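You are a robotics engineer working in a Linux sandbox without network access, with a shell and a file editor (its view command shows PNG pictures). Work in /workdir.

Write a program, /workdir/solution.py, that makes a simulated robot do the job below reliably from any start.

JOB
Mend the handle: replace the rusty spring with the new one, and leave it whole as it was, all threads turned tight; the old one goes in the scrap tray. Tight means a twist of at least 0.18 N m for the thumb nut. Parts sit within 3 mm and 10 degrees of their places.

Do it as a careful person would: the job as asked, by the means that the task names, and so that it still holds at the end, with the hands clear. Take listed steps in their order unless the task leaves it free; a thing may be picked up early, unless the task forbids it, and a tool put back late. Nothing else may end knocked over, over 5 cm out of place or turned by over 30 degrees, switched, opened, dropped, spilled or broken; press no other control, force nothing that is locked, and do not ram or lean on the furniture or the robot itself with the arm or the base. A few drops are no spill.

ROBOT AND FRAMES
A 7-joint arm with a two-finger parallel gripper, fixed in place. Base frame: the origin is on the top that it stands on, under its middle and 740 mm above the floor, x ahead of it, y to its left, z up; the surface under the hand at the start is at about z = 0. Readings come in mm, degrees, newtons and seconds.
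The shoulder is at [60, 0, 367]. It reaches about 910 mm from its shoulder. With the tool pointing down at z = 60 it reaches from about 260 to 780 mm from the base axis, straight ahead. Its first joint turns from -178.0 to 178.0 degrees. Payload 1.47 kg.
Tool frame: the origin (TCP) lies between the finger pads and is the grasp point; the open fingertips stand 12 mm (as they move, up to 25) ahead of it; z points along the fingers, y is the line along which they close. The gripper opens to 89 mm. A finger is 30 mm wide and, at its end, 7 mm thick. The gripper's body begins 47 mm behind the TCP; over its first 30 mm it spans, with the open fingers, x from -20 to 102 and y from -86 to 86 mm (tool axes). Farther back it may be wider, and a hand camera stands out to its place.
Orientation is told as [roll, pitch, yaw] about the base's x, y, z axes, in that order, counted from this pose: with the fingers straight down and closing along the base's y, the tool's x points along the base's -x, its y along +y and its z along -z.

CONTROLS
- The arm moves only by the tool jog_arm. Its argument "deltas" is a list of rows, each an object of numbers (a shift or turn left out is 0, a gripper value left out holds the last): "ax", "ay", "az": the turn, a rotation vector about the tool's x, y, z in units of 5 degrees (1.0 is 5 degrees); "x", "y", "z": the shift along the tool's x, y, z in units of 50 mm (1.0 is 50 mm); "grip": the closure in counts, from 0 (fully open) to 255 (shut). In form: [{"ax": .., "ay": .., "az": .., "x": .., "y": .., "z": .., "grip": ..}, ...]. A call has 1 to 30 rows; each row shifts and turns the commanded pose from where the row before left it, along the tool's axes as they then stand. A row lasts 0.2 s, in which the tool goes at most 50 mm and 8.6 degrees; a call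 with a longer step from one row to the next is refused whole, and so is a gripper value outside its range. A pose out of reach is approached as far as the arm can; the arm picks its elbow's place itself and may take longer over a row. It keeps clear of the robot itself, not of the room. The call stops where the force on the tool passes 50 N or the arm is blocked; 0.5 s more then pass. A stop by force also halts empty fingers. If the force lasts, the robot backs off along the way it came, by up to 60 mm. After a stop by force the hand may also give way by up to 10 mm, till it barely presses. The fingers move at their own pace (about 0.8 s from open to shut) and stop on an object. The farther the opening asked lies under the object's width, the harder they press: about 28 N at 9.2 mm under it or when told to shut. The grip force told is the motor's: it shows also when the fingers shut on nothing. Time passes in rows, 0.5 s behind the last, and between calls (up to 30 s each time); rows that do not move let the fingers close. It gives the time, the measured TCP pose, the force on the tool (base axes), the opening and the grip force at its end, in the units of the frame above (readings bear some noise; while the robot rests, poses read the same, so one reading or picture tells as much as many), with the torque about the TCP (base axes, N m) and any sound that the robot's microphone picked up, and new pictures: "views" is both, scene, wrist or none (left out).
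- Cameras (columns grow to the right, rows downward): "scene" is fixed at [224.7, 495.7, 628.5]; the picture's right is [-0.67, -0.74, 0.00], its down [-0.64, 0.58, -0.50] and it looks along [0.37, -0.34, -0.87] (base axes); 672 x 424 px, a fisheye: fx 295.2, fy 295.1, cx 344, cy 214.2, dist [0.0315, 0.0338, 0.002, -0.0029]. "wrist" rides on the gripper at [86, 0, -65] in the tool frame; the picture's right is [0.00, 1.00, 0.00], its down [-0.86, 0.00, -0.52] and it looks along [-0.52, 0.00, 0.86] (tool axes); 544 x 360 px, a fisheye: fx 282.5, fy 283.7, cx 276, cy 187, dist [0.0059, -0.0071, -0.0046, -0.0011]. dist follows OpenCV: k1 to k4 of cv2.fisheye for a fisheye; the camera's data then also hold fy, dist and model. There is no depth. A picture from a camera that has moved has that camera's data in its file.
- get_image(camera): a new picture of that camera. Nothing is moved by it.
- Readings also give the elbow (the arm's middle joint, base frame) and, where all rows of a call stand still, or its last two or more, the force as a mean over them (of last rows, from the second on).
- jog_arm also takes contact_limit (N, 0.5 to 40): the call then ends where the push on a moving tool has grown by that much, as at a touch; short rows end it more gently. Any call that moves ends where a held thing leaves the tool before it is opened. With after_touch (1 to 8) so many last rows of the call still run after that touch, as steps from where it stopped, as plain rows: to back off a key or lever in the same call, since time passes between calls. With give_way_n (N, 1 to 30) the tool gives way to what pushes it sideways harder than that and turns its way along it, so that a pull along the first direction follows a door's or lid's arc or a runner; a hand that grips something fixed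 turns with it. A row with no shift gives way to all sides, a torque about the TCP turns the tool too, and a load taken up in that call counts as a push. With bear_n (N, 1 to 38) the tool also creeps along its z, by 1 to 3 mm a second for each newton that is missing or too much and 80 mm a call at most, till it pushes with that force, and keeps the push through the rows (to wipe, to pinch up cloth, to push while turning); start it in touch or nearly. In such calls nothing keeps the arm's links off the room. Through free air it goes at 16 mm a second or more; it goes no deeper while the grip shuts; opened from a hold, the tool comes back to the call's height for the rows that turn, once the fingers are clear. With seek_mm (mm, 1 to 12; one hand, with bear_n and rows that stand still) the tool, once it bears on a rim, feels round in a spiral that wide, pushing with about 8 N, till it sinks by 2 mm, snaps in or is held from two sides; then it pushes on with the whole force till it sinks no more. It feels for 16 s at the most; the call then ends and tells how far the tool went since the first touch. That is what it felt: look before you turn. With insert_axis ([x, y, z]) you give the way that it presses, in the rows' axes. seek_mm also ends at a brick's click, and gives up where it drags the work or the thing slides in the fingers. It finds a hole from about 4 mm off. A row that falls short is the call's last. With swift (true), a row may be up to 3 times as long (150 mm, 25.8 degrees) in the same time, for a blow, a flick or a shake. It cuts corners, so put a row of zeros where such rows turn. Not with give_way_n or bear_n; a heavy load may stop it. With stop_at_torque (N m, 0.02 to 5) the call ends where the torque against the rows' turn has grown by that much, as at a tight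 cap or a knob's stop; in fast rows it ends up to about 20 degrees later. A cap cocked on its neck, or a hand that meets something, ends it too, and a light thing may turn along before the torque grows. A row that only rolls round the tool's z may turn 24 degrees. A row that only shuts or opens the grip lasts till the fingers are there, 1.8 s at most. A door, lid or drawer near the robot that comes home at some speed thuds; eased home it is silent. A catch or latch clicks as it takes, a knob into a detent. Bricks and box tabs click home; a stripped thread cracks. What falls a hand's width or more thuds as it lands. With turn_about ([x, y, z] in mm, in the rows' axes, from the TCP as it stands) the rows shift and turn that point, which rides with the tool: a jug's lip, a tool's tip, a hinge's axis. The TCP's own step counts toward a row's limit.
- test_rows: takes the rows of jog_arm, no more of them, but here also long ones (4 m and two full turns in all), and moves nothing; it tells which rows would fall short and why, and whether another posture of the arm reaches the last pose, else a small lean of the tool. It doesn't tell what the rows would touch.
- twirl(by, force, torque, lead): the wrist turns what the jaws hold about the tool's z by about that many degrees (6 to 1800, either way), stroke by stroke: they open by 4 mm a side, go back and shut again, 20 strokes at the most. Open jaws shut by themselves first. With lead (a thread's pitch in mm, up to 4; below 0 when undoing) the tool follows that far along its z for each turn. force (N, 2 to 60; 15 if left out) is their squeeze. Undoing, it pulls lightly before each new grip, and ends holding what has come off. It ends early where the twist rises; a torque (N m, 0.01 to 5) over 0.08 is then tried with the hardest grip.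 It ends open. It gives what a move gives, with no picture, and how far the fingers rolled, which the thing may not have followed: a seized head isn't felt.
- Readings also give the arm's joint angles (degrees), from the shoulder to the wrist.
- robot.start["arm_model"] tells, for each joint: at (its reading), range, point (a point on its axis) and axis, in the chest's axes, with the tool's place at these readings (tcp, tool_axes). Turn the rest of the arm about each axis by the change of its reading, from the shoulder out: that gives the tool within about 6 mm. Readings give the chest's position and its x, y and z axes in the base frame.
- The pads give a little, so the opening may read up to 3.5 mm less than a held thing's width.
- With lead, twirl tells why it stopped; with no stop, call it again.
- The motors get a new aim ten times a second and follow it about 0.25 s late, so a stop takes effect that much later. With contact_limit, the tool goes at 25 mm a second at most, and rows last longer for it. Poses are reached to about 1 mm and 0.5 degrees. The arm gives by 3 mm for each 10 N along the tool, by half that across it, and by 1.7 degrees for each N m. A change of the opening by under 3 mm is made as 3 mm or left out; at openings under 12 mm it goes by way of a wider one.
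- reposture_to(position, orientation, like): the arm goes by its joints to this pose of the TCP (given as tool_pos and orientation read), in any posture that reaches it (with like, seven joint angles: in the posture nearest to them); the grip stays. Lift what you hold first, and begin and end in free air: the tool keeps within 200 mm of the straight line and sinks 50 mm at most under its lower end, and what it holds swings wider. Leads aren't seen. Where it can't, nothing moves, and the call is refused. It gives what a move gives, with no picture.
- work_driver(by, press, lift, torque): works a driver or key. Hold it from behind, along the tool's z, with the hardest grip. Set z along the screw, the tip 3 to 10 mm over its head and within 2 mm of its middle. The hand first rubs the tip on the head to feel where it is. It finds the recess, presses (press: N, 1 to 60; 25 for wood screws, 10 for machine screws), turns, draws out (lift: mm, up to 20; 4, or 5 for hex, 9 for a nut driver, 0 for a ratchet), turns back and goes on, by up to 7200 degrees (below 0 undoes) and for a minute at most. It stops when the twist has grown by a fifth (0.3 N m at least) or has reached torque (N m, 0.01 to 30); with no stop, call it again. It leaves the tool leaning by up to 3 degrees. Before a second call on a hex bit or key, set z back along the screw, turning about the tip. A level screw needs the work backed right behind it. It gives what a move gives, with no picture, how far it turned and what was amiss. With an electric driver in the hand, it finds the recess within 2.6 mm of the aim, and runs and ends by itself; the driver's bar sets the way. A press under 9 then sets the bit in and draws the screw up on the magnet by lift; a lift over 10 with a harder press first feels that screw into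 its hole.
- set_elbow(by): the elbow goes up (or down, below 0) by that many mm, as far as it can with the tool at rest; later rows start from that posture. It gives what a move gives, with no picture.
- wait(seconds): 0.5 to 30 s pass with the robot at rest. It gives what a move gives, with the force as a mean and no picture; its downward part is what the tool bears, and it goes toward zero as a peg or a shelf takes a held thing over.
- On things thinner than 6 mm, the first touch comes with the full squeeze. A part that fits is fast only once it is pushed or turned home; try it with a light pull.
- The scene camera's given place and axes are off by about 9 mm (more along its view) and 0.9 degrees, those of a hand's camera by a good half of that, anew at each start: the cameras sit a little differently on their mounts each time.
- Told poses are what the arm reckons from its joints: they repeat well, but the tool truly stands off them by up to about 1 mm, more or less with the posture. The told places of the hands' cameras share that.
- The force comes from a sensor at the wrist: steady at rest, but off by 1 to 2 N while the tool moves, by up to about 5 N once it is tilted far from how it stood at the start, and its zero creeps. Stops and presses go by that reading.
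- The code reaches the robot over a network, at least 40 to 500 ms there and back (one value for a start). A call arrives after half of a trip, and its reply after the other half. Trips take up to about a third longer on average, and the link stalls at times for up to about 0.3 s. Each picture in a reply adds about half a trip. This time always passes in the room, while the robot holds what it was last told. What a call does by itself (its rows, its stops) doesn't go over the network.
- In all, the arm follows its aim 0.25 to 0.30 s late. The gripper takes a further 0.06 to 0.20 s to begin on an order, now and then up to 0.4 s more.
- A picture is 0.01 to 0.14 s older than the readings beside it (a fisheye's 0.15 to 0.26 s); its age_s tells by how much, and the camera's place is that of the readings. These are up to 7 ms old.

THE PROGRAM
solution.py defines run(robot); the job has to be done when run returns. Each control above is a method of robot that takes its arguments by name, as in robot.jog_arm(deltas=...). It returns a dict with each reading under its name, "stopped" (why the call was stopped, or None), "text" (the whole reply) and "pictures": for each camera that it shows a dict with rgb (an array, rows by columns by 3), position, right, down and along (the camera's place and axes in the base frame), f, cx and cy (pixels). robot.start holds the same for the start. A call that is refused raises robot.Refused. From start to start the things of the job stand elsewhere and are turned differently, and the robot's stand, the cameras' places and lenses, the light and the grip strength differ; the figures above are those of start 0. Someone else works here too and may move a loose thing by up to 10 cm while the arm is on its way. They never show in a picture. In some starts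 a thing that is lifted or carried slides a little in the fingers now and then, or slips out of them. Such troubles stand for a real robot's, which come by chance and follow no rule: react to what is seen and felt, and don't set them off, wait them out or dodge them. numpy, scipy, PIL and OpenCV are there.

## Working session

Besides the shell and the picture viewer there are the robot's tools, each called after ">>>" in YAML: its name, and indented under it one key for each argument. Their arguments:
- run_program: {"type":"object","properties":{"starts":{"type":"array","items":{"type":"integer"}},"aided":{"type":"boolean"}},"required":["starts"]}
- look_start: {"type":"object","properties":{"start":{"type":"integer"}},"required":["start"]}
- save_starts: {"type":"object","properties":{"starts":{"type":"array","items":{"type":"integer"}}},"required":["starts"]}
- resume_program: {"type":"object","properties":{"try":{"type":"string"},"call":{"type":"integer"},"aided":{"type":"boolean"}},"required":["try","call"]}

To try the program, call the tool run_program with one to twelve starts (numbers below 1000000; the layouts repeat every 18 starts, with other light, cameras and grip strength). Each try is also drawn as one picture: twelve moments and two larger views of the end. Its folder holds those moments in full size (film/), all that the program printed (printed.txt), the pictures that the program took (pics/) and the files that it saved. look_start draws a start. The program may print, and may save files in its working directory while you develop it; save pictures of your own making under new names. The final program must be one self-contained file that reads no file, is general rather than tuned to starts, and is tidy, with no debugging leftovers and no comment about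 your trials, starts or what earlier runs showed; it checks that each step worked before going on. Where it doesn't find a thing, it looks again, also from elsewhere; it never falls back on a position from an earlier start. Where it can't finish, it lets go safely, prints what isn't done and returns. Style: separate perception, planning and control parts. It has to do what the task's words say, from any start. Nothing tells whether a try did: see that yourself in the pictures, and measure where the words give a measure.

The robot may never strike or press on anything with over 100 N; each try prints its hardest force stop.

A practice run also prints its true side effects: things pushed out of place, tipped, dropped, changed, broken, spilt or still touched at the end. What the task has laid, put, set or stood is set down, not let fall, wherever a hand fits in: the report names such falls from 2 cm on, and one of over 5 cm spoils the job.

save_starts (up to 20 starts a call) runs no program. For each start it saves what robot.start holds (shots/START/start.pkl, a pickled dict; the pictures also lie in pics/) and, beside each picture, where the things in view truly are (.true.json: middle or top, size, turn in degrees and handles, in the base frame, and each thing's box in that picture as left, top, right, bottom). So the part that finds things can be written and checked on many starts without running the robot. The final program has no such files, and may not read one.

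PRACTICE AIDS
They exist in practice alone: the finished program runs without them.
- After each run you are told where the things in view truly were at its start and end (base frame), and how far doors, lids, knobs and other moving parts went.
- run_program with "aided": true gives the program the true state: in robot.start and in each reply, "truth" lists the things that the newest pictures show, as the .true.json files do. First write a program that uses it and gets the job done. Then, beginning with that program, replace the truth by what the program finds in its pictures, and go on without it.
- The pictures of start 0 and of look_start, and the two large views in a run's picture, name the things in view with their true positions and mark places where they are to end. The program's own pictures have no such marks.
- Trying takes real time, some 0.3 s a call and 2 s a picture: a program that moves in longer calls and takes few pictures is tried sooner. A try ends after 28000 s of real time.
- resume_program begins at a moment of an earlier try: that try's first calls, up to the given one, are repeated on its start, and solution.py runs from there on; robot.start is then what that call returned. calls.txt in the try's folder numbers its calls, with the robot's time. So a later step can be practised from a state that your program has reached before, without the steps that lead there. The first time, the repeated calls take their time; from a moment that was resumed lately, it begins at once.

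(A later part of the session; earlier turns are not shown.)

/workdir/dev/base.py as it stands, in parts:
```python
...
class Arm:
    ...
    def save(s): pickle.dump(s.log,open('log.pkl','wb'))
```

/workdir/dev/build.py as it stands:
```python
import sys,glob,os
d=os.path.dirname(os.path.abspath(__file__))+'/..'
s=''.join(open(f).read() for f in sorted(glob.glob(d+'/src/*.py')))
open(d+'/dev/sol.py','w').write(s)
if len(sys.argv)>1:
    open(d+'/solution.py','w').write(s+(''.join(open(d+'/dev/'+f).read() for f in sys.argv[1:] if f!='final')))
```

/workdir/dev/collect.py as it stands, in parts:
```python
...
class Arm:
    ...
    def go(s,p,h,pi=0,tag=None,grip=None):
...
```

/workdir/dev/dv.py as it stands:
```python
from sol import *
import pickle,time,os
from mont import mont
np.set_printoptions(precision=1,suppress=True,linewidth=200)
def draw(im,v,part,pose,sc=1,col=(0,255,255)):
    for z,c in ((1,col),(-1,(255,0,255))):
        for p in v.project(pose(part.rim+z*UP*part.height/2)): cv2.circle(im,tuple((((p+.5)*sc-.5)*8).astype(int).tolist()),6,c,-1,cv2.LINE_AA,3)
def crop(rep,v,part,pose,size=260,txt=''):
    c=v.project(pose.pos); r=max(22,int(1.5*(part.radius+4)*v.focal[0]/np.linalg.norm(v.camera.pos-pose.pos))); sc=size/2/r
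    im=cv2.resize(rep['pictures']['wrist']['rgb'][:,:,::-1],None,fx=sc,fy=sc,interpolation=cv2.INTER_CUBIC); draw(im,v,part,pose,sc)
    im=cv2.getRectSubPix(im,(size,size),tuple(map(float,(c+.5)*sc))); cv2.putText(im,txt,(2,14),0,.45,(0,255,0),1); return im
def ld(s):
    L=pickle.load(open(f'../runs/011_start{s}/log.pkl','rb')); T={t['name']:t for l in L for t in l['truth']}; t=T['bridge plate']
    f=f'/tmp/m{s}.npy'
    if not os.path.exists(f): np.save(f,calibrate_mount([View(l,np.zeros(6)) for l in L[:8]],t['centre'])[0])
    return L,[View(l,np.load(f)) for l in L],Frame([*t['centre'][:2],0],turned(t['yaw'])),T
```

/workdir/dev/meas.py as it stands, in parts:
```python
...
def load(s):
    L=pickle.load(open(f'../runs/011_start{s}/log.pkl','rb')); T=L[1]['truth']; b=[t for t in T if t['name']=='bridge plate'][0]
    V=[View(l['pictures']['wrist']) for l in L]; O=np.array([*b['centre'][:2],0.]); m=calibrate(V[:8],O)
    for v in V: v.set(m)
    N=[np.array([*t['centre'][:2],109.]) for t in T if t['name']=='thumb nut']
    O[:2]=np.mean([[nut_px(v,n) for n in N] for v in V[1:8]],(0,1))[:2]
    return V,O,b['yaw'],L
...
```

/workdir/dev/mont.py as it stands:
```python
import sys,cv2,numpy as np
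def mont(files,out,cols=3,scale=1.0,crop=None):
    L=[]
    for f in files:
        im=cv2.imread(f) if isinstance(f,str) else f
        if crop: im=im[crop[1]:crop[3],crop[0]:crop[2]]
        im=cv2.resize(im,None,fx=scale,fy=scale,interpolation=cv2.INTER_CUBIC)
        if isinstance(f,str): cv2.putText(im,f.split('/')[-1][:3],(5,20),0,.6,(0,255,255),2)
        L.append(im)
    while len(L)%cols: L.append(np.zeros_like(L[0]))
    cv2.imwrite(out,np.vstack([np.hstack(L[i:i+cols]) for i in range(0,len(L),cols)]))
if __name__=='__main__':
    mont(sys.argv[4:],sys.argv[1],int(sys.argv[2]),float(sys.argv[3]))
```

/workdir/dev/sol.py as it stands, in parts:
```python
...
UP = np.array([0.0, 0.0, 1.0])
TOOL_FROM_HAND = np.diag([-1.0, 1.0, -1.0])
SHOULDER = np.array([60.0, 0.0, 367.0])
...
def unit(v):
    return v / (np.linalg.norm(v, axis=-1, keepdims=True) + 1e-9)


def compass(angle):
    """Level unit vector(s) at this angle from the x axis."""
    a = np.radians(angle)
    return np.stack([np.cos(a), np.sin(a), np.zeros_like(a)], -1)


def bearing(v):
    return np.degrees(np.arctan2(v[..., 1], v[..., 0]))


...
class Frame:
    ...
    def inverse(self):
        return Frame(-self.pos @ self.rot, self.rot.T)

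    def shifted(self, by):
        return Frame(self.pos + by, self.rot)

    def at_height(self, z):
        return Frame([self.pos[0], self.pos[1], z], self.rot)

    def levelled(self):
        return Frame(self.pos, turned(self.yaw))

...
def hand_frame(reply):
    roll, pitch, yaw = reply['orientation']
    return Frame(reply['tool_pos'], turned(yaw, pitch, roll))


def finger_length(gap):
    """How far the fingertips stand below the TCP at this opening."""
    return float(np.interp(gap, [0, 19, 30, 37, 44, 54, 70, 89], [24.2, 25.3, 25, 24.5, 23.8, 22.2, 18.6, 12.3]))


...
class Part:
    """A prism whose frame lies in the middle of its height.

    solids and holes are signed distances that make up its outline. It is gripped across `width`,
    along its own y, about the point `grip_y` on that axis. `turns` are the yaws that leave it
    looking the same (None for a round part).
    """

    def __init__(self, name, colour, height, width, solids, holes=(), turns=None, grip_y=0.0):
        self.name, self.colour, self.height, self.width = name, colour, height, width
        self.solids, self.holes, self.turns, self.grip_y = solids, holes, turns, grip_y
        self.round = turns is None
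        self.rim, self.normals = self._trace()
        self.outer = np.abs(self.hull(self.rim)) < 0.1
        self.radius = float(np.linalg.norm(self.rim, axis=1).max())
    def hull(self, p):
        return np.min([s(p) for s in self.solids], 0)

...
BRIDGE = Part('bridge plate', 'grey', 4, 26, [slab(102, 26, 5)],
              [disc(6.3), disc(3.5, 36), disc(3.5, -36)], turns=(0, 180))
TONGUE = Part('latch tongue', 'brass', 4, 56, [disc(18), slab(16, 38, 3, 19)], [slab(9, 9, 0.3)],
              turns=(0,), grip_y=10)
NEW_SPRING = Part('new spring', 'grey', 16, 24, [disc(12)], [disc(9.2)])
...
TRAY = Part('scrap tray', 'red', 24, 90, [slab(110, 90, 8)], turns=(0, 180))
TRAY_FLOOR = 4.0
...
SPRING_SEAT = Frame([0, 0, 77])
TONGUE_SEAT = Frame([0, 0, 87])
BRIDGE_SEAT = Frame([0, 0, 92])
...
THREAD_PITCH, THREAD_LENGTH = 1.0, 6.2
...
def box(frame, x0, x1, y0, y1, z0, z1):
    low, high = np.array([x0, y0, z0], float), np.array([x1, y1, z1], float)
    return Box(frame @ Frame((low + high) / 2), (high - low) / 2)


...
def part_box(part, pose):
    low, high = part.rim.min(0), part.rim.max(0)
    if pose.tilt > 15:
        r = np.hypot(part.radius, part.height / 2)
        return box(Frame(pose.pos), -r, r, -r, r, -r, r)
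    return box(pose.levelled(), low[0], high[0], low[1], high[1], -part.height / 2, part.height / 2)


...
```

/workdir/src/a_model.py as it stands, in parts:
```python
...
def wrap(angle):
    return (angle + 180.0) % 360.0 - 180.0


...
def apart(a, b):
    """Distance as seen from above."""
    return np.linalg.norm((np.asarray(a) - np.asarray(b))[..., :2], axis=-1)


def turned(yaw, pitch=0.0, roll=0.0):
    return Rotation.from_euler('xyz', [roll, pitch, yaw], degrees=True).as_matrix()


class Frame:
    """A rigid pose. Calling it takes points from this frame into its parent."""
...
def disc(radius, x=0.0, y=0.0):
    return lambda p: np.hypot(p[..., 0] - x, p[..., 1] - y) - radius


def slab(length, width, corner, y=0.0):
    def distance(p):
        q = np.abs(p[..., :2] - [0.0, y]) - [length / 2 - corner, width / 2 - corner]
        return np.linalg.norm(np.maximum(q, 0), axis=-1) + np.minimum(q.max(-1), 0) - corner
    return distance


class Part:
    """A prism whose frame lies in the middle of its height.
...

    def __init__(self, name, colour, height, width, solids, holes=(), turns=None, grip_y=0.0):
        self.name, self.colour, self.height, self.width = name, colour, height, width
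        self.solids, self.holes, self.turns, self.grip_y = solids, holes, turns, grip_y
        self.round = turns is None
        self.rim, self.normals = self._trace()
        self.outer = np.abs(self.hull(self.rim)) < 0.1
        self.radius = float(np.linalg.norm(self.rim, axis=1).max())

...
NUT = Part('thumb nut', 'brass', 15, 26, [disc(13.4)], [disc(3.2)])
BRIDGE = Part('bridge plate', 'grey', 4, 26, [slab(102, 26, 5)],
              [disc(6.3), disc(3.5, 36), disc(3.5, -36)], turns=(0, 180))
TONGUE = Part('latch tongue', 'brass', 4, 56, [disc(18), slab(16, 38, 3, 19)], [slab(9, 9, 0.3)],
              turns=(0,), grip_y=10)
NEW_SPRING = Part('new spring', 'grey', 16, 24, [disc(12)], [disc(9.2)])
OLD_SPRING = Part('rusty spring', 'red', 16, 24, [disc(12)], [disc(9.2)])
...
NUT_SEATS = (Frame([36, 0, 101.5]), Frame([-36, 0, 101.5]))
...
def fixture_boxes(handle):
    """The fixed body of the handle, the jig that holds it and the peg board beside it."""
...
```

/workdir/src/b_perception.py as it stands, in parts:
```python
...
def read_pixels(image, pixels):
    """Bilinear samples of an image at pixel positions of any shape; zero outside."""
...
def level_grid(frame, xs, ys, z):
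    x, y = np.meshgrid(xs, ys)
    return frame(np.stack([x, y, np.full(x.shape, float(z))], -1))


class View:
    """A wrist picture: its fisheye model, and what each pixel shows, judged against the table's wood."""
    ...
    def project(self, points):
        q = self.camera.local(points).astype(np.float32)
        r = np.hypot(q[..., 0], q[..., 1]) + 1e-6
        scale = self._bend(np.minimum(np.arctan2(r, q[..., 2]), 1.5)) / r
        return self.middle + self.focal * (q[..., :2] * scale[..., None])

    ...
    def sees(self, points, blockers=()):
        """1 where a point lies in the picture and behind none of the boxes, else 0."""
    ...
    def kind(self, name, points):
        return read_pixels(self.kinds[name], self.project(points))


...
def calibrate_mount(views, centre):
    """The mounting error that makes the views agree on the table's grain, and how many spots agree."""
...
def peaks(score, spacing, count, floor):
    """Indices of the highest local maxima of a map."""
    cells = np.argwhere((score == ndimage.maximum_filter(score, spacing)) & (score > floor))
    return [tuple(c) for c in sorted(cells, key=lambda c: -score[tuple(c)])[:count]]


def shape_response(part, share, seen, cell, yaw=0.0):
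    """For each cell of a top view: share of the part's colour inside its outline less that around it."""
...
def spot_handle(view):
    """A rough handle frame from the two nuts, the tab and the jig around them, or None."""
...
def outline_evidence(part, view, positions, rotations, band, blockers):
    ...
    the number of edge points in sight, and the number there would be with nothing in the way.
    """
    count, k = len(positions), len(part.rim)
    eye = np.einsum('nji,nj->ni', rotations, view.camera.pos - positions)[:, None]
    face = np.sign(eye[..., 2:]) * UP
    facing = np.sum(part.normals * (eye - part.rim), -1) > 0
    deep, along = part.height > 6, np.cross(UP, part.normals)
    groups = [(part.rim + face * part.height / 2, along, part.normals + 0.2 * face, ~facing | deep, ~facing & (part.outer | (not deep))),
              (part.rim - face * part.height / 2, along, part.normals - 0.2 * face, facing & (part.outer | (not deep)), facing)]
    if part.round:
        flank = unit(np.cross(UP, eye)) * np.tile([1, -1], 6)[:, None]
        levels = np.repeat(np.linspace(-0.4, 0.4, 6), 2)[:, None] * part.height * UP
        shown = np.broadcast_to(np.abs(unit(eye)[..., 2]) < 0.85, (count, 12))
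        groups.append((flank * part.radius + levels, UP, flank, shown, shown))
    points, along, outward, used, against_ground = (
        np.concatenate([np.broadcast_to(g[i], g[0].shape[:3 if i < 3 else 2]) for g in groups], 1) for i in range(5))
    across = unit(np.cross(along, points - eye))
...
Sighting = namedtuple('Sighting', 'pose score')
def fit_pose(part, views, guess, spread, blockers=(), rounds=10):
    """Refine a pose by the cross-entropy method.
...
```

View /workdir/pics/a.png

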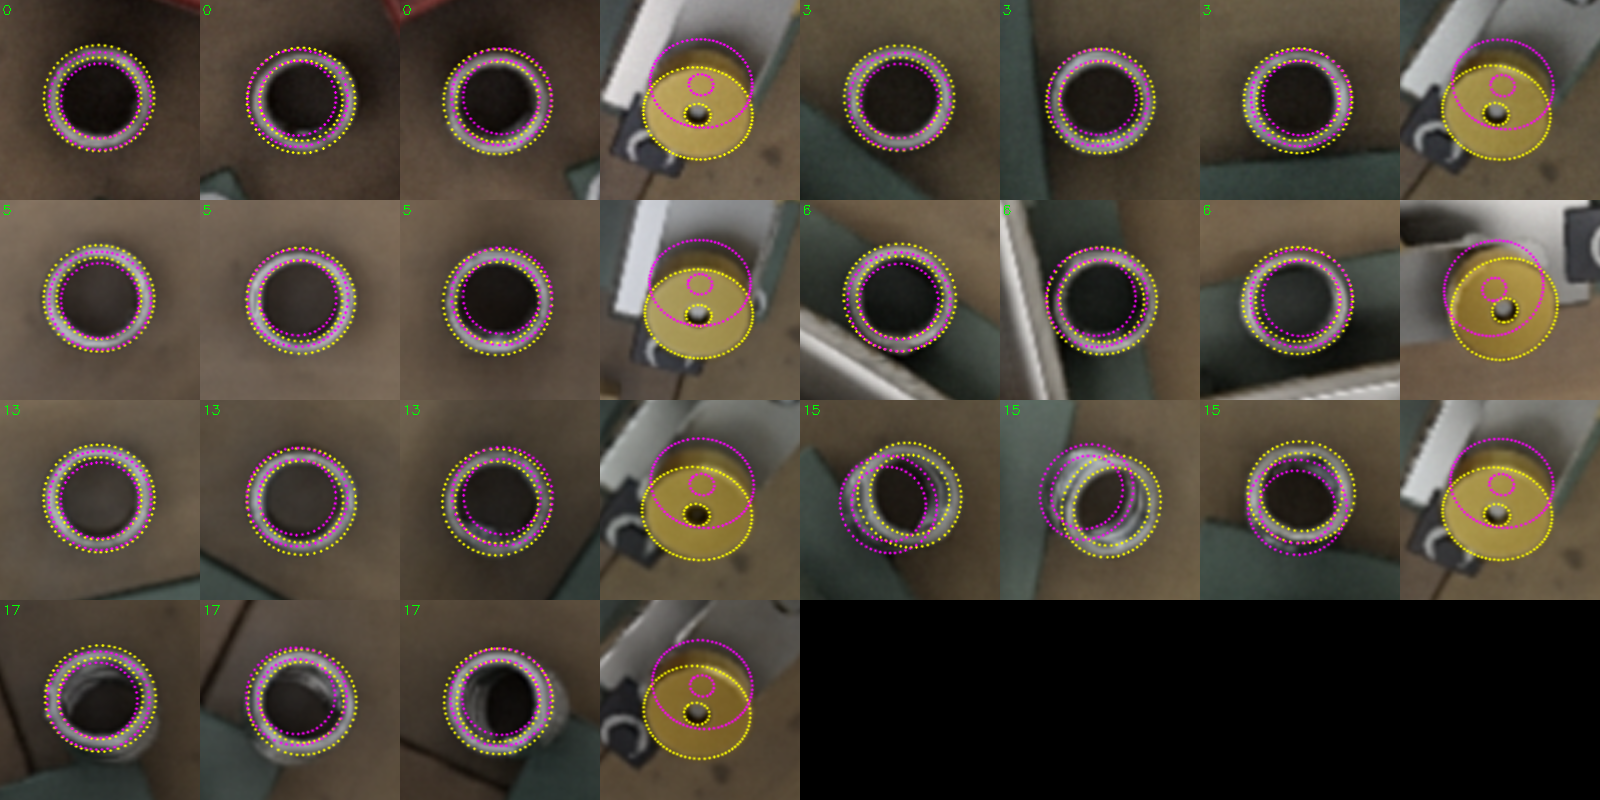

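```bash
cd /workdir; python3 - <<'E'
p='src/b_perception.py'; s=open(p).read()
s=s.replace("(part.rim - face * part.height / 2, along,","(part.rim + face * (part.height / 2 - part.wall), along,")
open(p,'w').write(s)
p='src/a_model.py'; s=open(p).read()
s=s.replace("turns=None, grip_y=0.0):","turns=None, grip_y=0.0, wall=None):").replace("        self.round = turns is None\n","        self.round, self.wall = turns is None, wall or height\n")
open(p,'w').write(s)
E
python3 dev/build.py; cd dev; cat > t3.py <<'E'
from dv import *
D=[ld(s) for s in (0,3,5,13,17)]
def nut(r,h,w):
    P=Part('n','brass',15,26,[disc(r)],[disc(h)],wall=w); o=[fit_pose(P,V[1:8],(H@q),(1.5,1.5,1.5,0,0,0),rounds=6) for L,V,H,T in D for q in NUT_SEATS[:1]]
    print('nut',r,h,w,round(np.mean([x.score for x in o]),3),np.mean([x.pose.pos[2] for x in o]).round(1))
for a in ((13.4,3.2,9),(13.4,3.2,10),(13.4,3.2,11),(13.4,3.2,12),(13.4,3.2,13),(13.1,3.2,11),(12.8,3.2,11),(13.7,3.2,11),(13.1,2.9,11),(13.1,3.5,11)): nut(*a)
def spr(r,h,w):
    P=Part('n','grey',16,24,[disc(r)],[disc(h)],wall=w); o=[fit_pose(P,V[1:],Frame(T['new spring']['centre']),(1.5,1.5,1.5,0,0,0),fixture_boxes(H)[3:9],rounds=6) for L,V,H,T in D[:4]]
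    print('spring',r,h,w,round(np.mean([x.score for x in o]),3),np.mean([x.pose.pos[2] for x in o]).round(1))
for a in ((12,9.2,16),(11.7,9.2,16),(11.4,9.2,16),(11.7,8.9,16),(11.7,8.6,16),(11.7,8.9,14),(11.7,8.9,12)): spr(*a)
E
python3 t3.py
```

```text
nut 13.4 3.2 9 0.734 101.2
nut 13.4 3.2 10 0.712 101.2
nut 13.4 3.2 11 0.686 101.3
nut 13.4 3.2 12 0.659 101.2
nut 13.4 3.2 13 0.643 101.1
nut 13.1 3.2 11 0.744 101.7
nut 12.8 3.2 11 0.78 102.0
nut 13.7 3.2 11 0.625 100.9
nut 13.1 2.9 11 0.742 101.7
nut 13.1 3.5 11 0.739 101.7
spring 12 9.2 16 0.631 7.1
spring 11.7 9.2 16 0.642 7.4
spring 11.4 9.2 16 0.636 7.5
spring 11.7 8.9 16 0.668 7.6
spring 11.7 8.6 16 0.682 7.7
spring 11.7 8.9 14 0.681 7.5
spring 11.7 8.9 12 0.689 7.4
```

```bash
cd /workdir/dev; python3 - <<'E'
s=open('t3.py').read()
s=s.replace("((13.4,3.2,9),(13.4,3.2,10),(13.4,3.2,11),(13.4,3.2,12),(13.4,3.2,13),(13.1,3.2,11),(12.8,3.2,11),(13.7,3.2,11),(13.1,2.9,11),(13.1,3.5,11))","((12.9,3.1,7),(12.9,3.1,8),(12.9,3.1,9),(12.9,3.1,10),(12.7,3.1,9),(12.5,3.1,9),(12.3,3.1,9))")
s=s.replace("((12,9.2,16),(11.7,9.2,16),(11.4,9.2,16),(11.7,8.9,16),(11.7,8.6,16),(11.7,8.9,14),(11.7,8.9,12))","((11.6,8.6,14),(11.6,8.3,14),(11.6,8.0,14),(11.3,8.3,14),(11.9,8.3,14),(11.6,8.3,12),(11.6,8.3,10))")
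open('t3.py','w').write(s)
E
python3 t3.py; cat > t4.py <<'E'
from dv import *
A=pickle.load(open('../runs/006_start2/log.pkl','rb'));B=pickle.load(open('log007.pkl','rb'));C=pickle.load(open('../runs/008_start2/log.pkl','rb'))
m=calibrate_mount([View(A[i],np.zeros(6)) for i in (4,10,12,16,21,25,26,27)],[283,390]); print(m); m=m[0]; np.save('/tmp/m2.npy',m)
ims=[]
for l,P in ((A[0],NUT),(A[4],NUT),(A[5],NUT),(A[11],NUT),(A[12],BRIDGE),(A[14],BRIDGE),(A[15],BRIDGE),(C[2],BRIDGE),(B[0],TONGUE),(B[3],TONGUE),(B[4],TONGUE),(B[14],TONGUE),(B[15],TONGUE),(B[5],OLD_SPRING),(B[7],OLD_SPRING),(B[8],OLD_SPRING),(B[10],NEW_SPRING),(B[11],NEW_SPRING),(B[12],NEW_SPRING),(B[13],NEW_SPRING),(C[4],BRIDGE)):
    v=View(l,m); t=min([t for t in l['truth'] if t['name']==P.name],key=lambda t:apart(t['centre'],v.hand.pos))
    G=Frame(t['centre'],turned(t['yaw']))@Frame([0,-P.grip_y,0])
    S=fit_pose(P,[v],Frame(G.pos+[2.5,-2.5,0],turned(G.yaw+3)),(3,3,0,0,0,0 if P.round else 4))
    S2=fit_pose(P,[v],Frame(G.pos+[2.5,-2.5,0],turned(G.yaw+3)),(3,3,1.5,0,0,0 if P.round else 4))
    print(l['tag'],S.pose.pos-G.pos,round(wrap(S.pose.yaw-G.yaw),1),round(S.score,2),'| free z',S2.pose.pos-G.pos,round(S2.score,2))
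    ims.append(crop(l,v,P,S.pose,228,l['tag']))
mont(ims,'../pics/a.png',7,1)
E
sed -i 's/NUT = Part(.*/NUT = Part('"'thumb nut', 'brass'"', 15, 26, [disc(12.8)], [disc(3.1)], wall=9)/; s/\[disc(12)\], \[disc(9.2)\])/[disc(11.7)], [disc(8.5)], wall=14)/' ../src/a_model.py; python3 build.py; python3 t4.py
```

```text
nut 12.9 3.1 7 0.793 101.6
nut 12.9 3.1 8 0.796 101.7
nut 12.9 3.1 9 0.794 101.7
nut 12.9 3.1 10 0.787 101.8
nut 12.7 3.1 9 0.796 101.9
nut 12.5 3.1 9 0.786 102.1
nut 12.3 3.1 9 0.765 102.2
spring 11.6 8.6 14 0.695 7.7
spring 11.6 8.3 14 0.7 7.8
spring 11.6 8.0 14 0.693 7.9
spring 11.3 8.3 14 0.688 8.0
spring 11.9 8.3 14 0.693 7.6
spring 11.6 8.3 12 0.706 7.7
spring 11.6 8.3 10 0.707 7.6
(array([ 2.8,  5.2,  2.6, -0.1,  0. , -0.2]), 319)
nut before [-0.1 -0.1  0. ] 3.0 0.9 | free z [-0.2  0.5  0.6] 0.9
nut held [-0.9 -0.1  0. ] 3.0 1.0 | free z [-1.1 -1.1  1.1] 1.0
nut parked [-0.4 -0.3  0. ] 3.0 0.93 | free z [-2.3 -0.1  2.3] 0.98
nut parked [-0.8 -0.7  0. ] 3.0 0.93 | free z [-2.7 -0.4  2.4] 0.98
bridge above [-0.3 -1.6  0. ] 0.3 0.57 | free z [-0.3 -1.5  0.2] 0.57
bridge held [ 0.3 -2.3  0. ] 0.1 0.71 | free z [ 0.3 -2.1  0.3] 0.72
bridge parked [ 0.3 -2.2  0. ] 0.2 0.95 | free z [ 0.3 -2.   0.3] 0.96
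bridge regripped [-0.7 -2.   0. ] -0.2 0.91 | free z [-0.7 -2.  -0. ] 0.91
tongue above [ 0.2 -0.5  0. ] -0.7 0.86 | free z [ 0.2 -1.1 -1. ] 0.87
tongue held [ 0.2 -1.3  0. ] 0.5 0.93 | free z [-0.3 -3.5 -1.9] 0.98
tongue parked [ 0.2 -1.   0. ] 0.2 1.03 | free z [ 0.2 -1.   0.1] 1.03
tongue regripped [-0.4 -2.3  0. ] 0.2 1.04 | free z [-0.3 -1.8  0.5] 1.04
tongue over [-0.7 -1.4  0. ] -0.3 1.0 | free z [-1.2 -2.8 -1.1] 1.02
spring above [-0.7 -0.1  0. ] 3.0 0.48 | free z [-0.7 -0.7 -1.4] 0.48
spring held [0.3 0.8 0. ] 3.0 0.38 | free z [ 0.  -3.2 -2.9] 0.47
spring scrapped [-0.1 -0.5  0. ] 3.0 0.64 | free z [-0.  -1.  -0.7] 0.64
new above [-0.4 -0.3  0. ] 3.0 0.84 | free z [ 0.5 -0.3 -1.4] 0.85
new gripped [-0.9 -0.8  0. ] 3.0 0.76 | free z [-0.5 -0.8 -0.3] 0.77
new held [-0.7 -0.7  0. ] 3.0 0.63 | free z [ 1.  -0.7 -1.6] 0.67
new placed [ 0.5 -0.8  0. ] 3.0 0.53 | free z [ 0.5 -0.5  0.5] 0.53
bridge placed [ 0.2 -1.9  0. ] 0.6 0.61 | free z [ 0.2 -1.9  0.1] 0.61
```

View /workdir/pics/a.png

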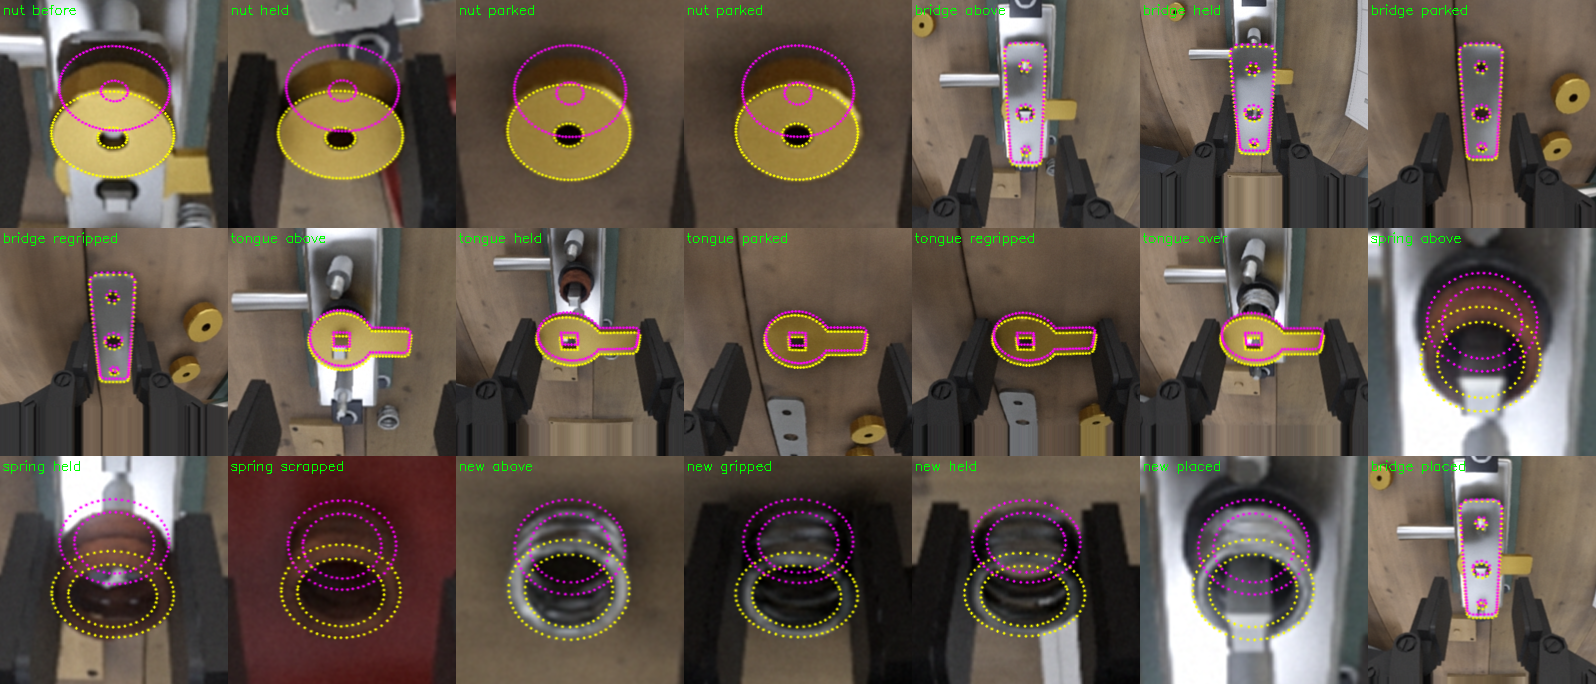

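```bash
cd /workdir/dev; sed -i 's/\[disc(12.8)\], \[disc(3.1)\], wall=9/[disc(13)], [disc(3.1)], wall=8.5/; s/\[disc(11.7)\], \[disc(8.5)\], wall=14/[disc(11.7)], [disc(8.4)], wall=13/' ../src/a_model.py; python3 build.py; cat > t5.py <<'E'
from dv import *
A=pickle.load(open('../runs/006_start2/log.pkl','rb'));B=pickle.load(open('log007.pkl','rb'));C=pickle.load(open('../runs/008_start2/log.pkl','rb'))
m=np.load('/tmp/m2.npy')
def test(P,ls):
    o=[]
    for l in ls:
        v=View(l,m); t=min([t for t in l['truth'] if t['name']==P.name],key=lambda t:apart(t['centre'],v.hand.pos))
        G=Frame(t['centre'],turned(t['yaw']))@Frame([0,-P.grip_y,0])
        S=fit_pose(P,[v],G,(2,2,0,0,0,3)); o.append([*(S.pose.pos-G.pos)[:2],S.score*10])
    print(np.array(o).T[1],np.mean(o,0)); return v,S
for L,w,h in ((102,4,3.5),(102,2,3.5),(102,.3,3.5),(100,4,3.5),(104,4,3.5),(100,1,3.5),(102,1,3.2),(102,1,3.9)):
    P=Part('bridge plate','grey',4,26,[slab(L,26,5)],[disc(6.3),disc(h,36),disc(h,-36)],turns=(0,),wall=w); print(L,w,h,end=' '); v,S=test(P,(A[12],A[14],C[4],C[2],A[15]))
im=cv2.resize(A[15]['pictures']['wrist']['rgb'][:,:,::-1],None,fx=4,fy=4,interpolation=cv2.INTER_CUBIC); v,S=test(BRIDGE,[A[15]]); im0=im.copy(); draw(im,v,BRIDGE,S.pose,4)
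for r,w,h in ((18,4,9),(18,2,9),(17.5,4,9),(17.5,4,8.6)):
    P=Part('latch tongue','brass',4,56,[disc(r), slab(16, 38, 3, 19)], [slab(h, h, 0.3)],turns=(0,),grip_y=10,wall=w); print(r,w,h,end=' '); test(P,(B[0],B[3],B[4],B[14],B[15]))
cv2.imwrite('../pics/a.png',np.hstack([im0[400:1200,920:1250],im[400:1200,920:1250]]))
E
python3 t5.py
```

```text
102 4 3.5 [-1.6 -2.3 -1.9 -2.  -2.2] [-0.  -2.   7.5]
102 2 3.5 [-1.4 -2.5 -1.7 -1.8 -2. ] [-0.  -1.9  7.7]
102 0.3 3.5 [-0.8 -1.5 -1.3 -1.3 -1.7] [-0.  -1.3  7.7]
100 4 3.5 [-1.3 -2.3 -1.9 -1.7 -2.2] [-0.  -1.9  7.2]
104 4 3.5 [-1.8 -1.5 -2.1 -1.7 -2.6] [-0.  -1.9  7.2]
100 1 3.5 [-1.2 -1.6 -1.9 -1.7 -1.7] [-0.  -1.6  7.3]
102 1 3.2 [-1.  -2.1 -1.4 -1.5 -1.7] [-0.  -1.5  7.8]
102 1 3.9 [-1.  -1.8 -1.3 -1.6 -1.8] [-0.  -1.5  7.7]
[-2.2] [ 0.3 -2.2  9.5]
18 4 9 [-0.4 -1.2 -1.  -2.3 -1.4] [-0.1 -1.3  9.7]
18 2 9 [-0.  -0.8 -0.3 -1.2 -1. ] [-0.  -0.7  9.5]
17.5 4 9 [-0.5 -1.7 -0.9 -2.  -1.5] [-0.2 -1.3  9.8]
17.5 4 8.6 [-0.5 -1.7 -0.9 -2.  -1.4] [-0.2 -1.3  9.7]
```

View /workdir/pics/a.png

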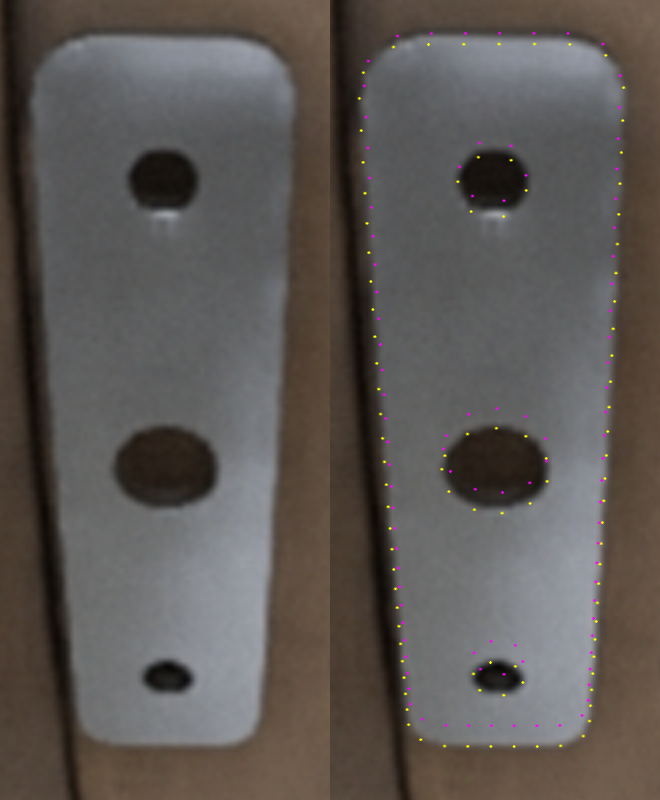

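```bash
cd /workdir; grep -h -i "twirl\|seek" runs/006_start2/printed.txt runs/009_start2/printed.txt runs/008_start2/printed.txt | cut -c1-520 | sed 's/F\[.*j7/j7/' | head -14; python3 - <<'E'
import pickle
L=pickle.load(open('runs/009_start2/log.pkl','rb')); print([k for k in L[0]]); print(L[0]['truth'][:3])
E
```

```text
twirl {'by': -1800, 'lead': -1.25, 'force': 20} t73.6 p[282.6, 426.4, 125.0] o[-0.3, 0.5, 79.9] j7 -166.3 fingers rolled: -890.0 | strokes: 6
PIC nut twirled [('new spring', [322.0, 250.0, 8.0], -151.0, 0), ('latch tongue', [293.0, 390.0, 87.0], -90.0, 0), ('bridge plate', [283.0, 390.0, 92.0], -90.0, 0), ('thumb nut', [283.0, 426.0, 104.0], 79.0, 0), ('thumb nut', [283.0, 354.0, 102.0], -90.0, 0)]
twirl {'by': -1800, 'lead': -1.25, 'force': 20} t147.1 p[282.4, 426.3, 127.3] o[-1.0, 0.1, 79.8] j7 -163.9 fingers rolled: -900.0 | strokes: 6
PIC nut twirled [('new spring', [322.0, 250.0, 8.0], -151.0, 0), ('latch tongue', [293.0, 390.0, 87.0], -90.0, 0), ('bridge plate', [283.0, 390.0, 92.0], -90.0, 0), ('thumb nut', [283.0, 426.0, 106.0], -101.0, 0), ('thumb nut', [283.0, 354.0, 102.0], -90.0, 0)]
twirl {'by': -1800, 'lead': -1.25, 'force': 20} t191.8 p[282.4, 426.0, 133.8] o[-0.7, 0.0, 80.0] j7 -164.6 fingers rolled: -540.0 | strokes: 4 | stopped: it has come off its thread and is still held
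PIC nut twirled [('new spring', [322.0, 250.0, 8.0], -151.0, 0), ('latch tongue', [293.0, 390.0, 87.0], -90.0, 0), ('bridge plate', [283.0, 390.0, 92.0], -90.0, 0), ('thumb nut', [283.0, 426.0, 112.0], 78.0, 2), ('thumb nut', [283.0, 354.0, 102.0], -90.0, 0)]
twirl {'by': -1800, 'lead': -1.25, 'force': 20} t283.9 p[282.6, 354.3, 124.1] o[-0.6, 0.0, 80.2] j7 -168.4 fingers rolled: -890.0 | strokes: 6
PIC nut twirled [('new spring', [322.0, 250.0, 8.0], -151.0, 0), ('latch tongue', [293.0, 390.0, 87.0], -90.0, 0), ('bridge plate', [283.0, 390.0, 92.0], -90.0, 0), ('thumb nut', [173.0, 500.0, 8.0], -2.0, 0), ('thumb nut', [283.0, 354.0, 104.0], 80.0, 0)]
twirl {'by': -1800, 'lead': -1.25, 'force': 20} t358.3 p[282.7, 353.5, 127.6] o[0.1, -0.2, 80.7] j7 -170.3 fingers rolled: -900.0 | strokes: 6
PIC nut twirled [('new spring', [322.0, 250.0, 8.0], -151.0, 0), ('latch tongue', [293.0, 390.0, 87.0], -90.0, 0), ('bridge plate', [283.0, 390.0, 92.0], -90.0, 0), ('thumb nut', [173.0, 500.0, 8.0], -2.0, 0), ('thumb nut', [283.0, 354.0, 106.0], -101.0, 0)]
twirl {'by': -1800, 'lead': -1.25, 'force': 20} t403.9 p[282.6, 353.1, 133.9] o[0.0, -0.1, 80.3] j7 -168.5 fingers rolled: -540.0 | strokes: 4 | stopped: it has come off its thread and is still held
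PIC nut twirled [('new spring', [322.0, 250.0, 8.0], -151.0, 0), ('latch tongue', [293.0, 390.0, 87.0], -90.0, 0), ('bridge plate', [283.0, 390.0, 92.0], -90.0, 0), ('thumb nut', [173.0, 500.0, 8.0], -2.0, 0), ('thumb nut', [283.0, 353.0, 112.0], 78.0, 0)]
twirl {'by': 1800, 'lead': 1.0, 'force': 15, 'torque': 0.3} t806.8 p[282.5, 426.4, 124.2] o[0.0, 0.3, 59.9] j7 175.0 fingers rolled: 1110.0 | strokes: 7
twirl {'by': 1800, 'lead': 1.0, 'force': 15, 'torque': 0.3} t869.0 p[282.5, 426.3, 121.6] o[-0.1, 0.3, 59.4] j7 176.2 fingers rolled: 900.0 | strokes: 6
['stopped', 'text', 'time_s', 'tool_pos', 'orientation', 'contact_force', 'mean force', 'wrist_torque', 'finger_gap', 'grasp_force', 'joint angles', 'elbow', "joints allow a turn about the tool's z of", 'chest position', 'chest axes', 'truth', 'pictures', 'tag']
[{'name': 'spring seat', 'centre': [283.0, 390.0, 65.0], 'size': [30.0, 30.0, 8.0], 'yaw': -90.0, 'tilt': 0, 'foot_top_z': [61.0, 69.0]}, {'name': 'latch tongue', 'centre': [293.0, 390.0, 87.0], 'size': [36.0, 56.0, 4.0], 'yaw': -90.0, 'tilt': 0, 'foot_top_z': [85.0, 89.0]}, {'name': 'bridge plate', 'centre': [283.0, 390.0, 92.0], 'size': [102.0, 26.0, 4.0], 'yaw': -90.0, 'tilt': 0, 'foot_top_z': [90.0, 94.0]}]
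```

```bash
cd /workdir; python3 - <<'E'
p='src/a_model.py'; s=open(p).read()
s=s.replace("turns=(0, 180))\nTONGUE","turns=(0, 180), wall=0.5)\nTONGUE").replace("turns=(0,), grip_y=10)","turns=(0,), grip_y=10, wall=3)")
s=s.replace("""    looking the same (None for a round part).
""","""    looking the same (None for a round part). `wall` is how much of its side shows in its own colour.
""")
open(p,'w').write(s)
E
cat >> src/b_perception.py <<'E'
def top_view(views, grid, share, blockers=()):
    """share(view) at each point of a grid, averaged over the views that see it, and where any does."""
    total, weight = np.zeros((2,) + grid.shape[:-1], np.float32)
    for view in views:
        seen = view.sees(grid, blockers)
        total += seen * share(view)
        weight += seen
    return total / np.maximum(weight, 1), np.minimum(weight, 1)


def part_guesses(part, views, supports, blockers, allowed):
    """Rough poses at which the views show something like the part lying on one of the supports."""
    cell, guesses = (3.0 if part is TRAY else 1.5), []
    coiled = part in (NEW_SPRING, OLD_SPRING)
    yaws = [0] if part.round else np.arange(0, 360 / len(part.turns), 15)

    def share(view):
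        colour = view.kind(part.colour, grid)
        if not coiled:
            return colour
        wire = cv2.morphologyEx(read_pixels(view.light, view.project(grid)), cv2.MORPH_TOPHAT, np.ones((5, 5)))
        return colour * np.clip(wire / 0.4, 0, 1)

    for support in supports:
        xs, ys = (np.arange(-h - part.radius - 10, h + part.radius + 10, cell) for h in support.half[:2])
        grid = level_grid(support.frame, xs, ys, support.half[2] + part.height - 1)
        shares, seen = top_view(views, grid, share, blockers)
        responses = np.array([shape_response(part, shares, seen, cell, yaw) for yaw in yaws])
        best = responses.max(0) * allowed(grid)
        for c in peaks(best, 11, 6, 0.08 if coiled else 0.25):
            yaw = support.frame.yaw + yaws[responses[:, c[0], c[1]].argmax()]
            guesses.append((best[c], Frame(grid[c] - UP * (part.height / 2 - 1), turned(yaw))))
    return [pose for _, pose in sorted(guesses, key=lambda g: -g[0])[:6]]


def fit_any_pose(part, views, guess, blockers):
    """The best fit near a guess, be the part level, leaning or, if it is round, on its side."""
    if not part.round:
        return fit_pose(part, views, guess, (4, 4, 3, 6, 6, 7), blockers, 16)
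    starts = [(guess.levelled(), (3, 3, 3, 10, 10, 0))]
    starts += [(Frame(guess.pos, turned(yaw, 25)), (3, 3, 3, 10, 10, 0)) for yaw in range(0, 360, 90)]
    starts += [(Frame(guess.pos + 4 * UP, turned(yaw, 90)), (3, 3, 3, 6, 6, 15)) for yaw in range(0, 360, 45)]
    rough = max((fit_pose(part, views, pose, spread, blockers, 5) for pose, spread in starts), key=lambda s: s.score)
    return fit_pose(part, views, rough.pose, (1.5, 1.5, 1.5, 6, 6, 6), blockers)


def measure_handle(views, rough):
    """The handle frame from its two nuts, or None where the views don't bear them out."""
    nuts = [fit_pose(NUT, views, rough @ seat, (5, 5, 1.5, 0, 0, 0), rounds=14) for seat in NUT_SEATS]
    a, b = (nut.pose.pos for nut in nuts)
    if min(nut.score for nut in nuts) < 0.5 or abs(apart(a, b) - apart(*(s.pos for s in NUT_SEATS))) > 3:
        return None
    return Frame((a + b) / 2, turned(bearing(a - b))).at_height(0)


TableMap = namedtuple('TableMap', 'axis room leaflet_foot')


def map_table(views, handle):
    """In the handle frame: each spot's distance to anything but bare table, and for each x the y
    at which a standing leaflet begins."""
    cell = 4.0
    axis = np.arange(-400, 401, cell)
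    grid, jig = level_grid(handle, axis, axis, 0), fixture_boxes(handle)
    wood, seen = top_view(views, grid, lambda v: v.kind('wood', grid), jig)
    paper, _ = top_view(views, grid, lambda v: v.kind('paper', grid), jig)
    room = ndimage.distance_transform_edt((cv2.medianBlur(wood, 3) > 0.6) & (seen > 0)) * cell
    sheet = ndimage.binary_opening((wood < 0.3) & (cv2.blur(paper, (5, 5)) > 0.3) & (axis[:, None] > 50), np.ones((9, 9)))
    foot = np.where(sheet.any(0), axis[sheet.argmax(0)] - cell, 2000.0)
    return TableMap(axis, room, ndimage.minimum_filter1d(foot, 19))


E
cat > src/c_planning.py <<'E'
# ======================================================================================== planning

TRAVEL_HEIGHTS = (150, 190, 240, 320)
HOVER = 45.0
LEAFLET_SLOPE, LEAFLET_HEIGHT = 1.9, 270.0
ROBOT_STAND = (box(Frame(), -180, 180, -175, 175, 0, 55), box(Frame(), -40, 160, -100, 100, 0, 450))


class Item:
    """One loose thing: its part, its seat if it has one, and its last known pose (None if lost or held)."""

    def __init__(self, part, seat=None, pose=None):
        self.part, self.seat, self.pose = part, seat, pose

    def at(self, place, distance=4.0):
        return self.pose is not None and np.linalg.norm(self.pose.pos - place.pos) < distance and self.pose.tilt < 12


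class Site:
    """What is known to stand on the table."""

    def __init__(self, handle, table):
        self.handle, self.table = handle, table
        self.fixture = fixture_boxes(handle)
        self.nuts = [Item(NUT, handle @ seat, handle @ seat) for seat in NUT_SEATS]
        self.bridge = Item(BRIDGE, handle @ BRIDGE_SEAT, handle @ BRIDGE_SEAT)
        self.tongue = Item(TONGUE, handle @ TONGUE_SEAT, handle @ TONGUE_SEAT)
        self.old_spring = Item(OLD_SPRING, handle @ SPRING_SEAT, handle @ SPRING_SEAT)
        self.new_spring = Item(NEW_SPRING, handle @ SPRING_SEAT)
        self.tray = Item(TRAY)
        self.items = [*self.nuts, self.bridge, self.tongue, self.old_spring, self.new_spring, self.tray]

    def others(self, *without):
        return [item for item in self.items if item.pose is not None and item not in without]

    def boxes(self, *without):
        boxes = [*self.fixture, *ROBOT_STAND]
        for item in self.others(*without):
            if item is self.tray:
                base, (x, y) = item.pose.at_height(0), TRAY.rim.max(0)[:2]
                boxes += [box(base, -x, x, -y, y, 0, TRAY_FLOOR)]
                boxes += [box(base, -x, x, at - 2, at + 2, 0, TRAY.height) for at in (2 - y, y - 2)]
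                boxes += [box(base, at - 2, at + 2, -y, y, 0, TRAY.height) for at in (2 - x, x - 2)]
            else:
                boxes.append(part_box(item.part, item.pose))
        return boxes

    def blockers(self):
        """The bulky boxes that can hide something."""
        return [b for b in self.fixture if b.frame.pos[2] > 20 and b.half.max() > 15]

    def supports(self):
        """The level faces on which a loose part can lie."""
        return [box(self.handle, -330, 330, -330, 230, -1, 0), box(self.handle, -104, 104, -41, 41, 0, 8),
                box(self.handle, -88, 88, -22, 22, 55, 61), box(self.handle, -51, 51, -18, 38, 85, 94)]

    def room(self, points):
        """Distance to the nearest spot that the survey did not show as bare table."""
        cells = np.clip(np.searchsorted(self.table.axis, self.handle.local(points)[..., :2]), 0, len(self.table.axis) - 1)
        return self.table.room[cells[..., 1], cells[..., 0]]

    def before_leaflet(self, points):
        p = self.handle.local(points)
        face = np.interp(p[..., 0], self.table.axis, self.table.leaflet_foot) + p[..., 2] / LEAFLET_SLOPE
        return np.maximum(0.88 * (face - p[..., 1]), p[..., 2] - LEAFLET_HEIGHT)

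    def clearance(self, hands, shape, *without):
        """Least distance from the hand to anything else, for each of several hand poses.

        Heights are known better than places, so a gap above something counts four times.
        """
        points = np.array([hand(shape[:, :3]) for hand in hands])
        radii, middle = shape[:, 3], points.mean((0, 1))
        least = np.minimum(4 * (points[..., 2] - radii), self.before_leaflet(points) - radii)
        extent = apart(points, middle).max() + radii.max() + 30
        for b in self.boxes(*without):
            if apart(b.frame.pos, middle) < extent + np.hypot(*b.half[:2]):
                p = b.frame.local(points)
                beside = np.linalg.norm(np.maximum(np.abs(p[..., :2]) - b.half[:2], 0), axis=-1)
                least = np.minimum(least, np.maximum(beside - radii, 4 * (p[..., 2] - b.half[2] - radii)))
        return least.min(1)

    def in_tray(self, pose):
        return self.tray.pose is not None and TRAY.hull(self.tray.pose.local(pose.pos)) < -5 and pose.pos[2] < 22

    def work_yaw(self):
        """Of the two headings along the handle, the one that keeps the camera away from the robot."""
        return min((self.handle.yaw, self.handle.yaw + 180), key=lambda yaw: abs(wrap(yaw - easy_yaw(self.handle.pos))))


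def hand_shape(gap, closed=None):
    """Spheres (x, y, z, radius) in the hand frame that cover the hand while it shuts from gap to closed."""
    spheres = []
    for opening, side, x in itertools.product({gap, closed or gap}, (-1, 1), (-15, -5, 5, 15)):
        tip = -finger_length(opening)
        section = ((0, tip), (7, tip), (12, tip + 5), (15, tip + 20), (0, 0), (28, 12), (38, 30), (42, 47), (0, 47))
        spheres += [(x, side * (opening / 2 + y), z, 0) for y, z in section]
    spheres += [(0, y, 68, 21) for y in (-50, -25, 0, 25, 50)] + [(x, 0, 68, 20) for x in (-30, -58, -86)]
    spheres += [(0, y, z, 42) for y in (-26, 26) for z in (115, 165)] + [(35, 0, 132, 34)]
    spheres += [(0, 0, z, 62) for z in (215, 275)]
    return np.array(spheres, float)


def easy_yaw(pos):
    """The heading at which the last joint is in the middle of its range: the camera points outward."""
    return float(bearing(pos - SHOULDER)) + 180


def strain(hand):
    """Near 0 for an easy arm posture, over 2 for an awkward one, infinite for one to keep out of."""
    upper_arm, forearm, forearm_offset = 297.7, 351.2, 12.8
    flange, down = hand([0, 0, 247]) - SHOULDER, -hand.rot[:, 2]
    outward = compass(bearing(flange))
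    wrist = flange - 76 * unit(outward - down * (outward @ down))
    span, twist = np.linalg.norm(wrist), abs(wrap(hand.yaw - easy_yaw(hand.pos)))
    if twist > 160 or not 140 < span < 635:
        return np.inf
    corner = np.arccos((forearm ** 2 + span ** 2 - upper_arm ** 2) / (2 * forearm * span))
    bend = np.degrees(np.arcsin(wrist[2] / span) - corner - np.arctan2(down[2], down @ outward)) - forearm_offset
    return (twist / 130) ** 4 + max(0, 230 - span) / 40 + max(0, span - 560) / 30 + max(0, 15 - bend) / 15


def backed_off(hand, distance=HOVER):
    return hand @ Frame(distance * UP)


def outward_of(pos, radius):
    """The same point, pushed away from the robot if it is nearer than radius."""
    return pos + compass(bearing(pos - SHOULDER)) * max(0.0, radius - apart(pos, SHOULDER))


def search_poses(start):
    """High poses, fanning out from where the arm stands, that between them show all the table in reach."""
    for turn in (0, 35, -35, 70, -70, 105, -105, 140, -140):
        azimuth = bearing(start.pos - SHOULDER) + turn
        if abs(azimuth) < 125:
            for pitch in (24, 4):
                yield Frame(SHOULDER + 340 * compass(azimuth), turned(azimuth + 180, pitch)).at_height(420)


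def survey_poses(handle):
    """Looks at the handle and the table around it from all sides."""
    for turn, shift, height in ((0, 0, 260), (-70, 0, 205), (-135, 0, 205), (-35, 110, 225),
                                (35, -110, 225), (70, 0, 205), (135, 0, 205)):
        pos = outward_of(handle([shift, 0, height]), 300)
        yield Frame(pos, turned(easy_yaw(pos) + turn))


def close_poses(site, pos):
    """Three looks down at a spot, from the side on which the jig hides least of it."""
    local = site.handle.local(pos)
    toward_jig = site.handle([np.clip(local[0], -75, 75), 0, 0]) - pos
    above = outward_of(np.array([pos[0], pos[1], TRAVEL_HEIGHTS[0]]), 250)
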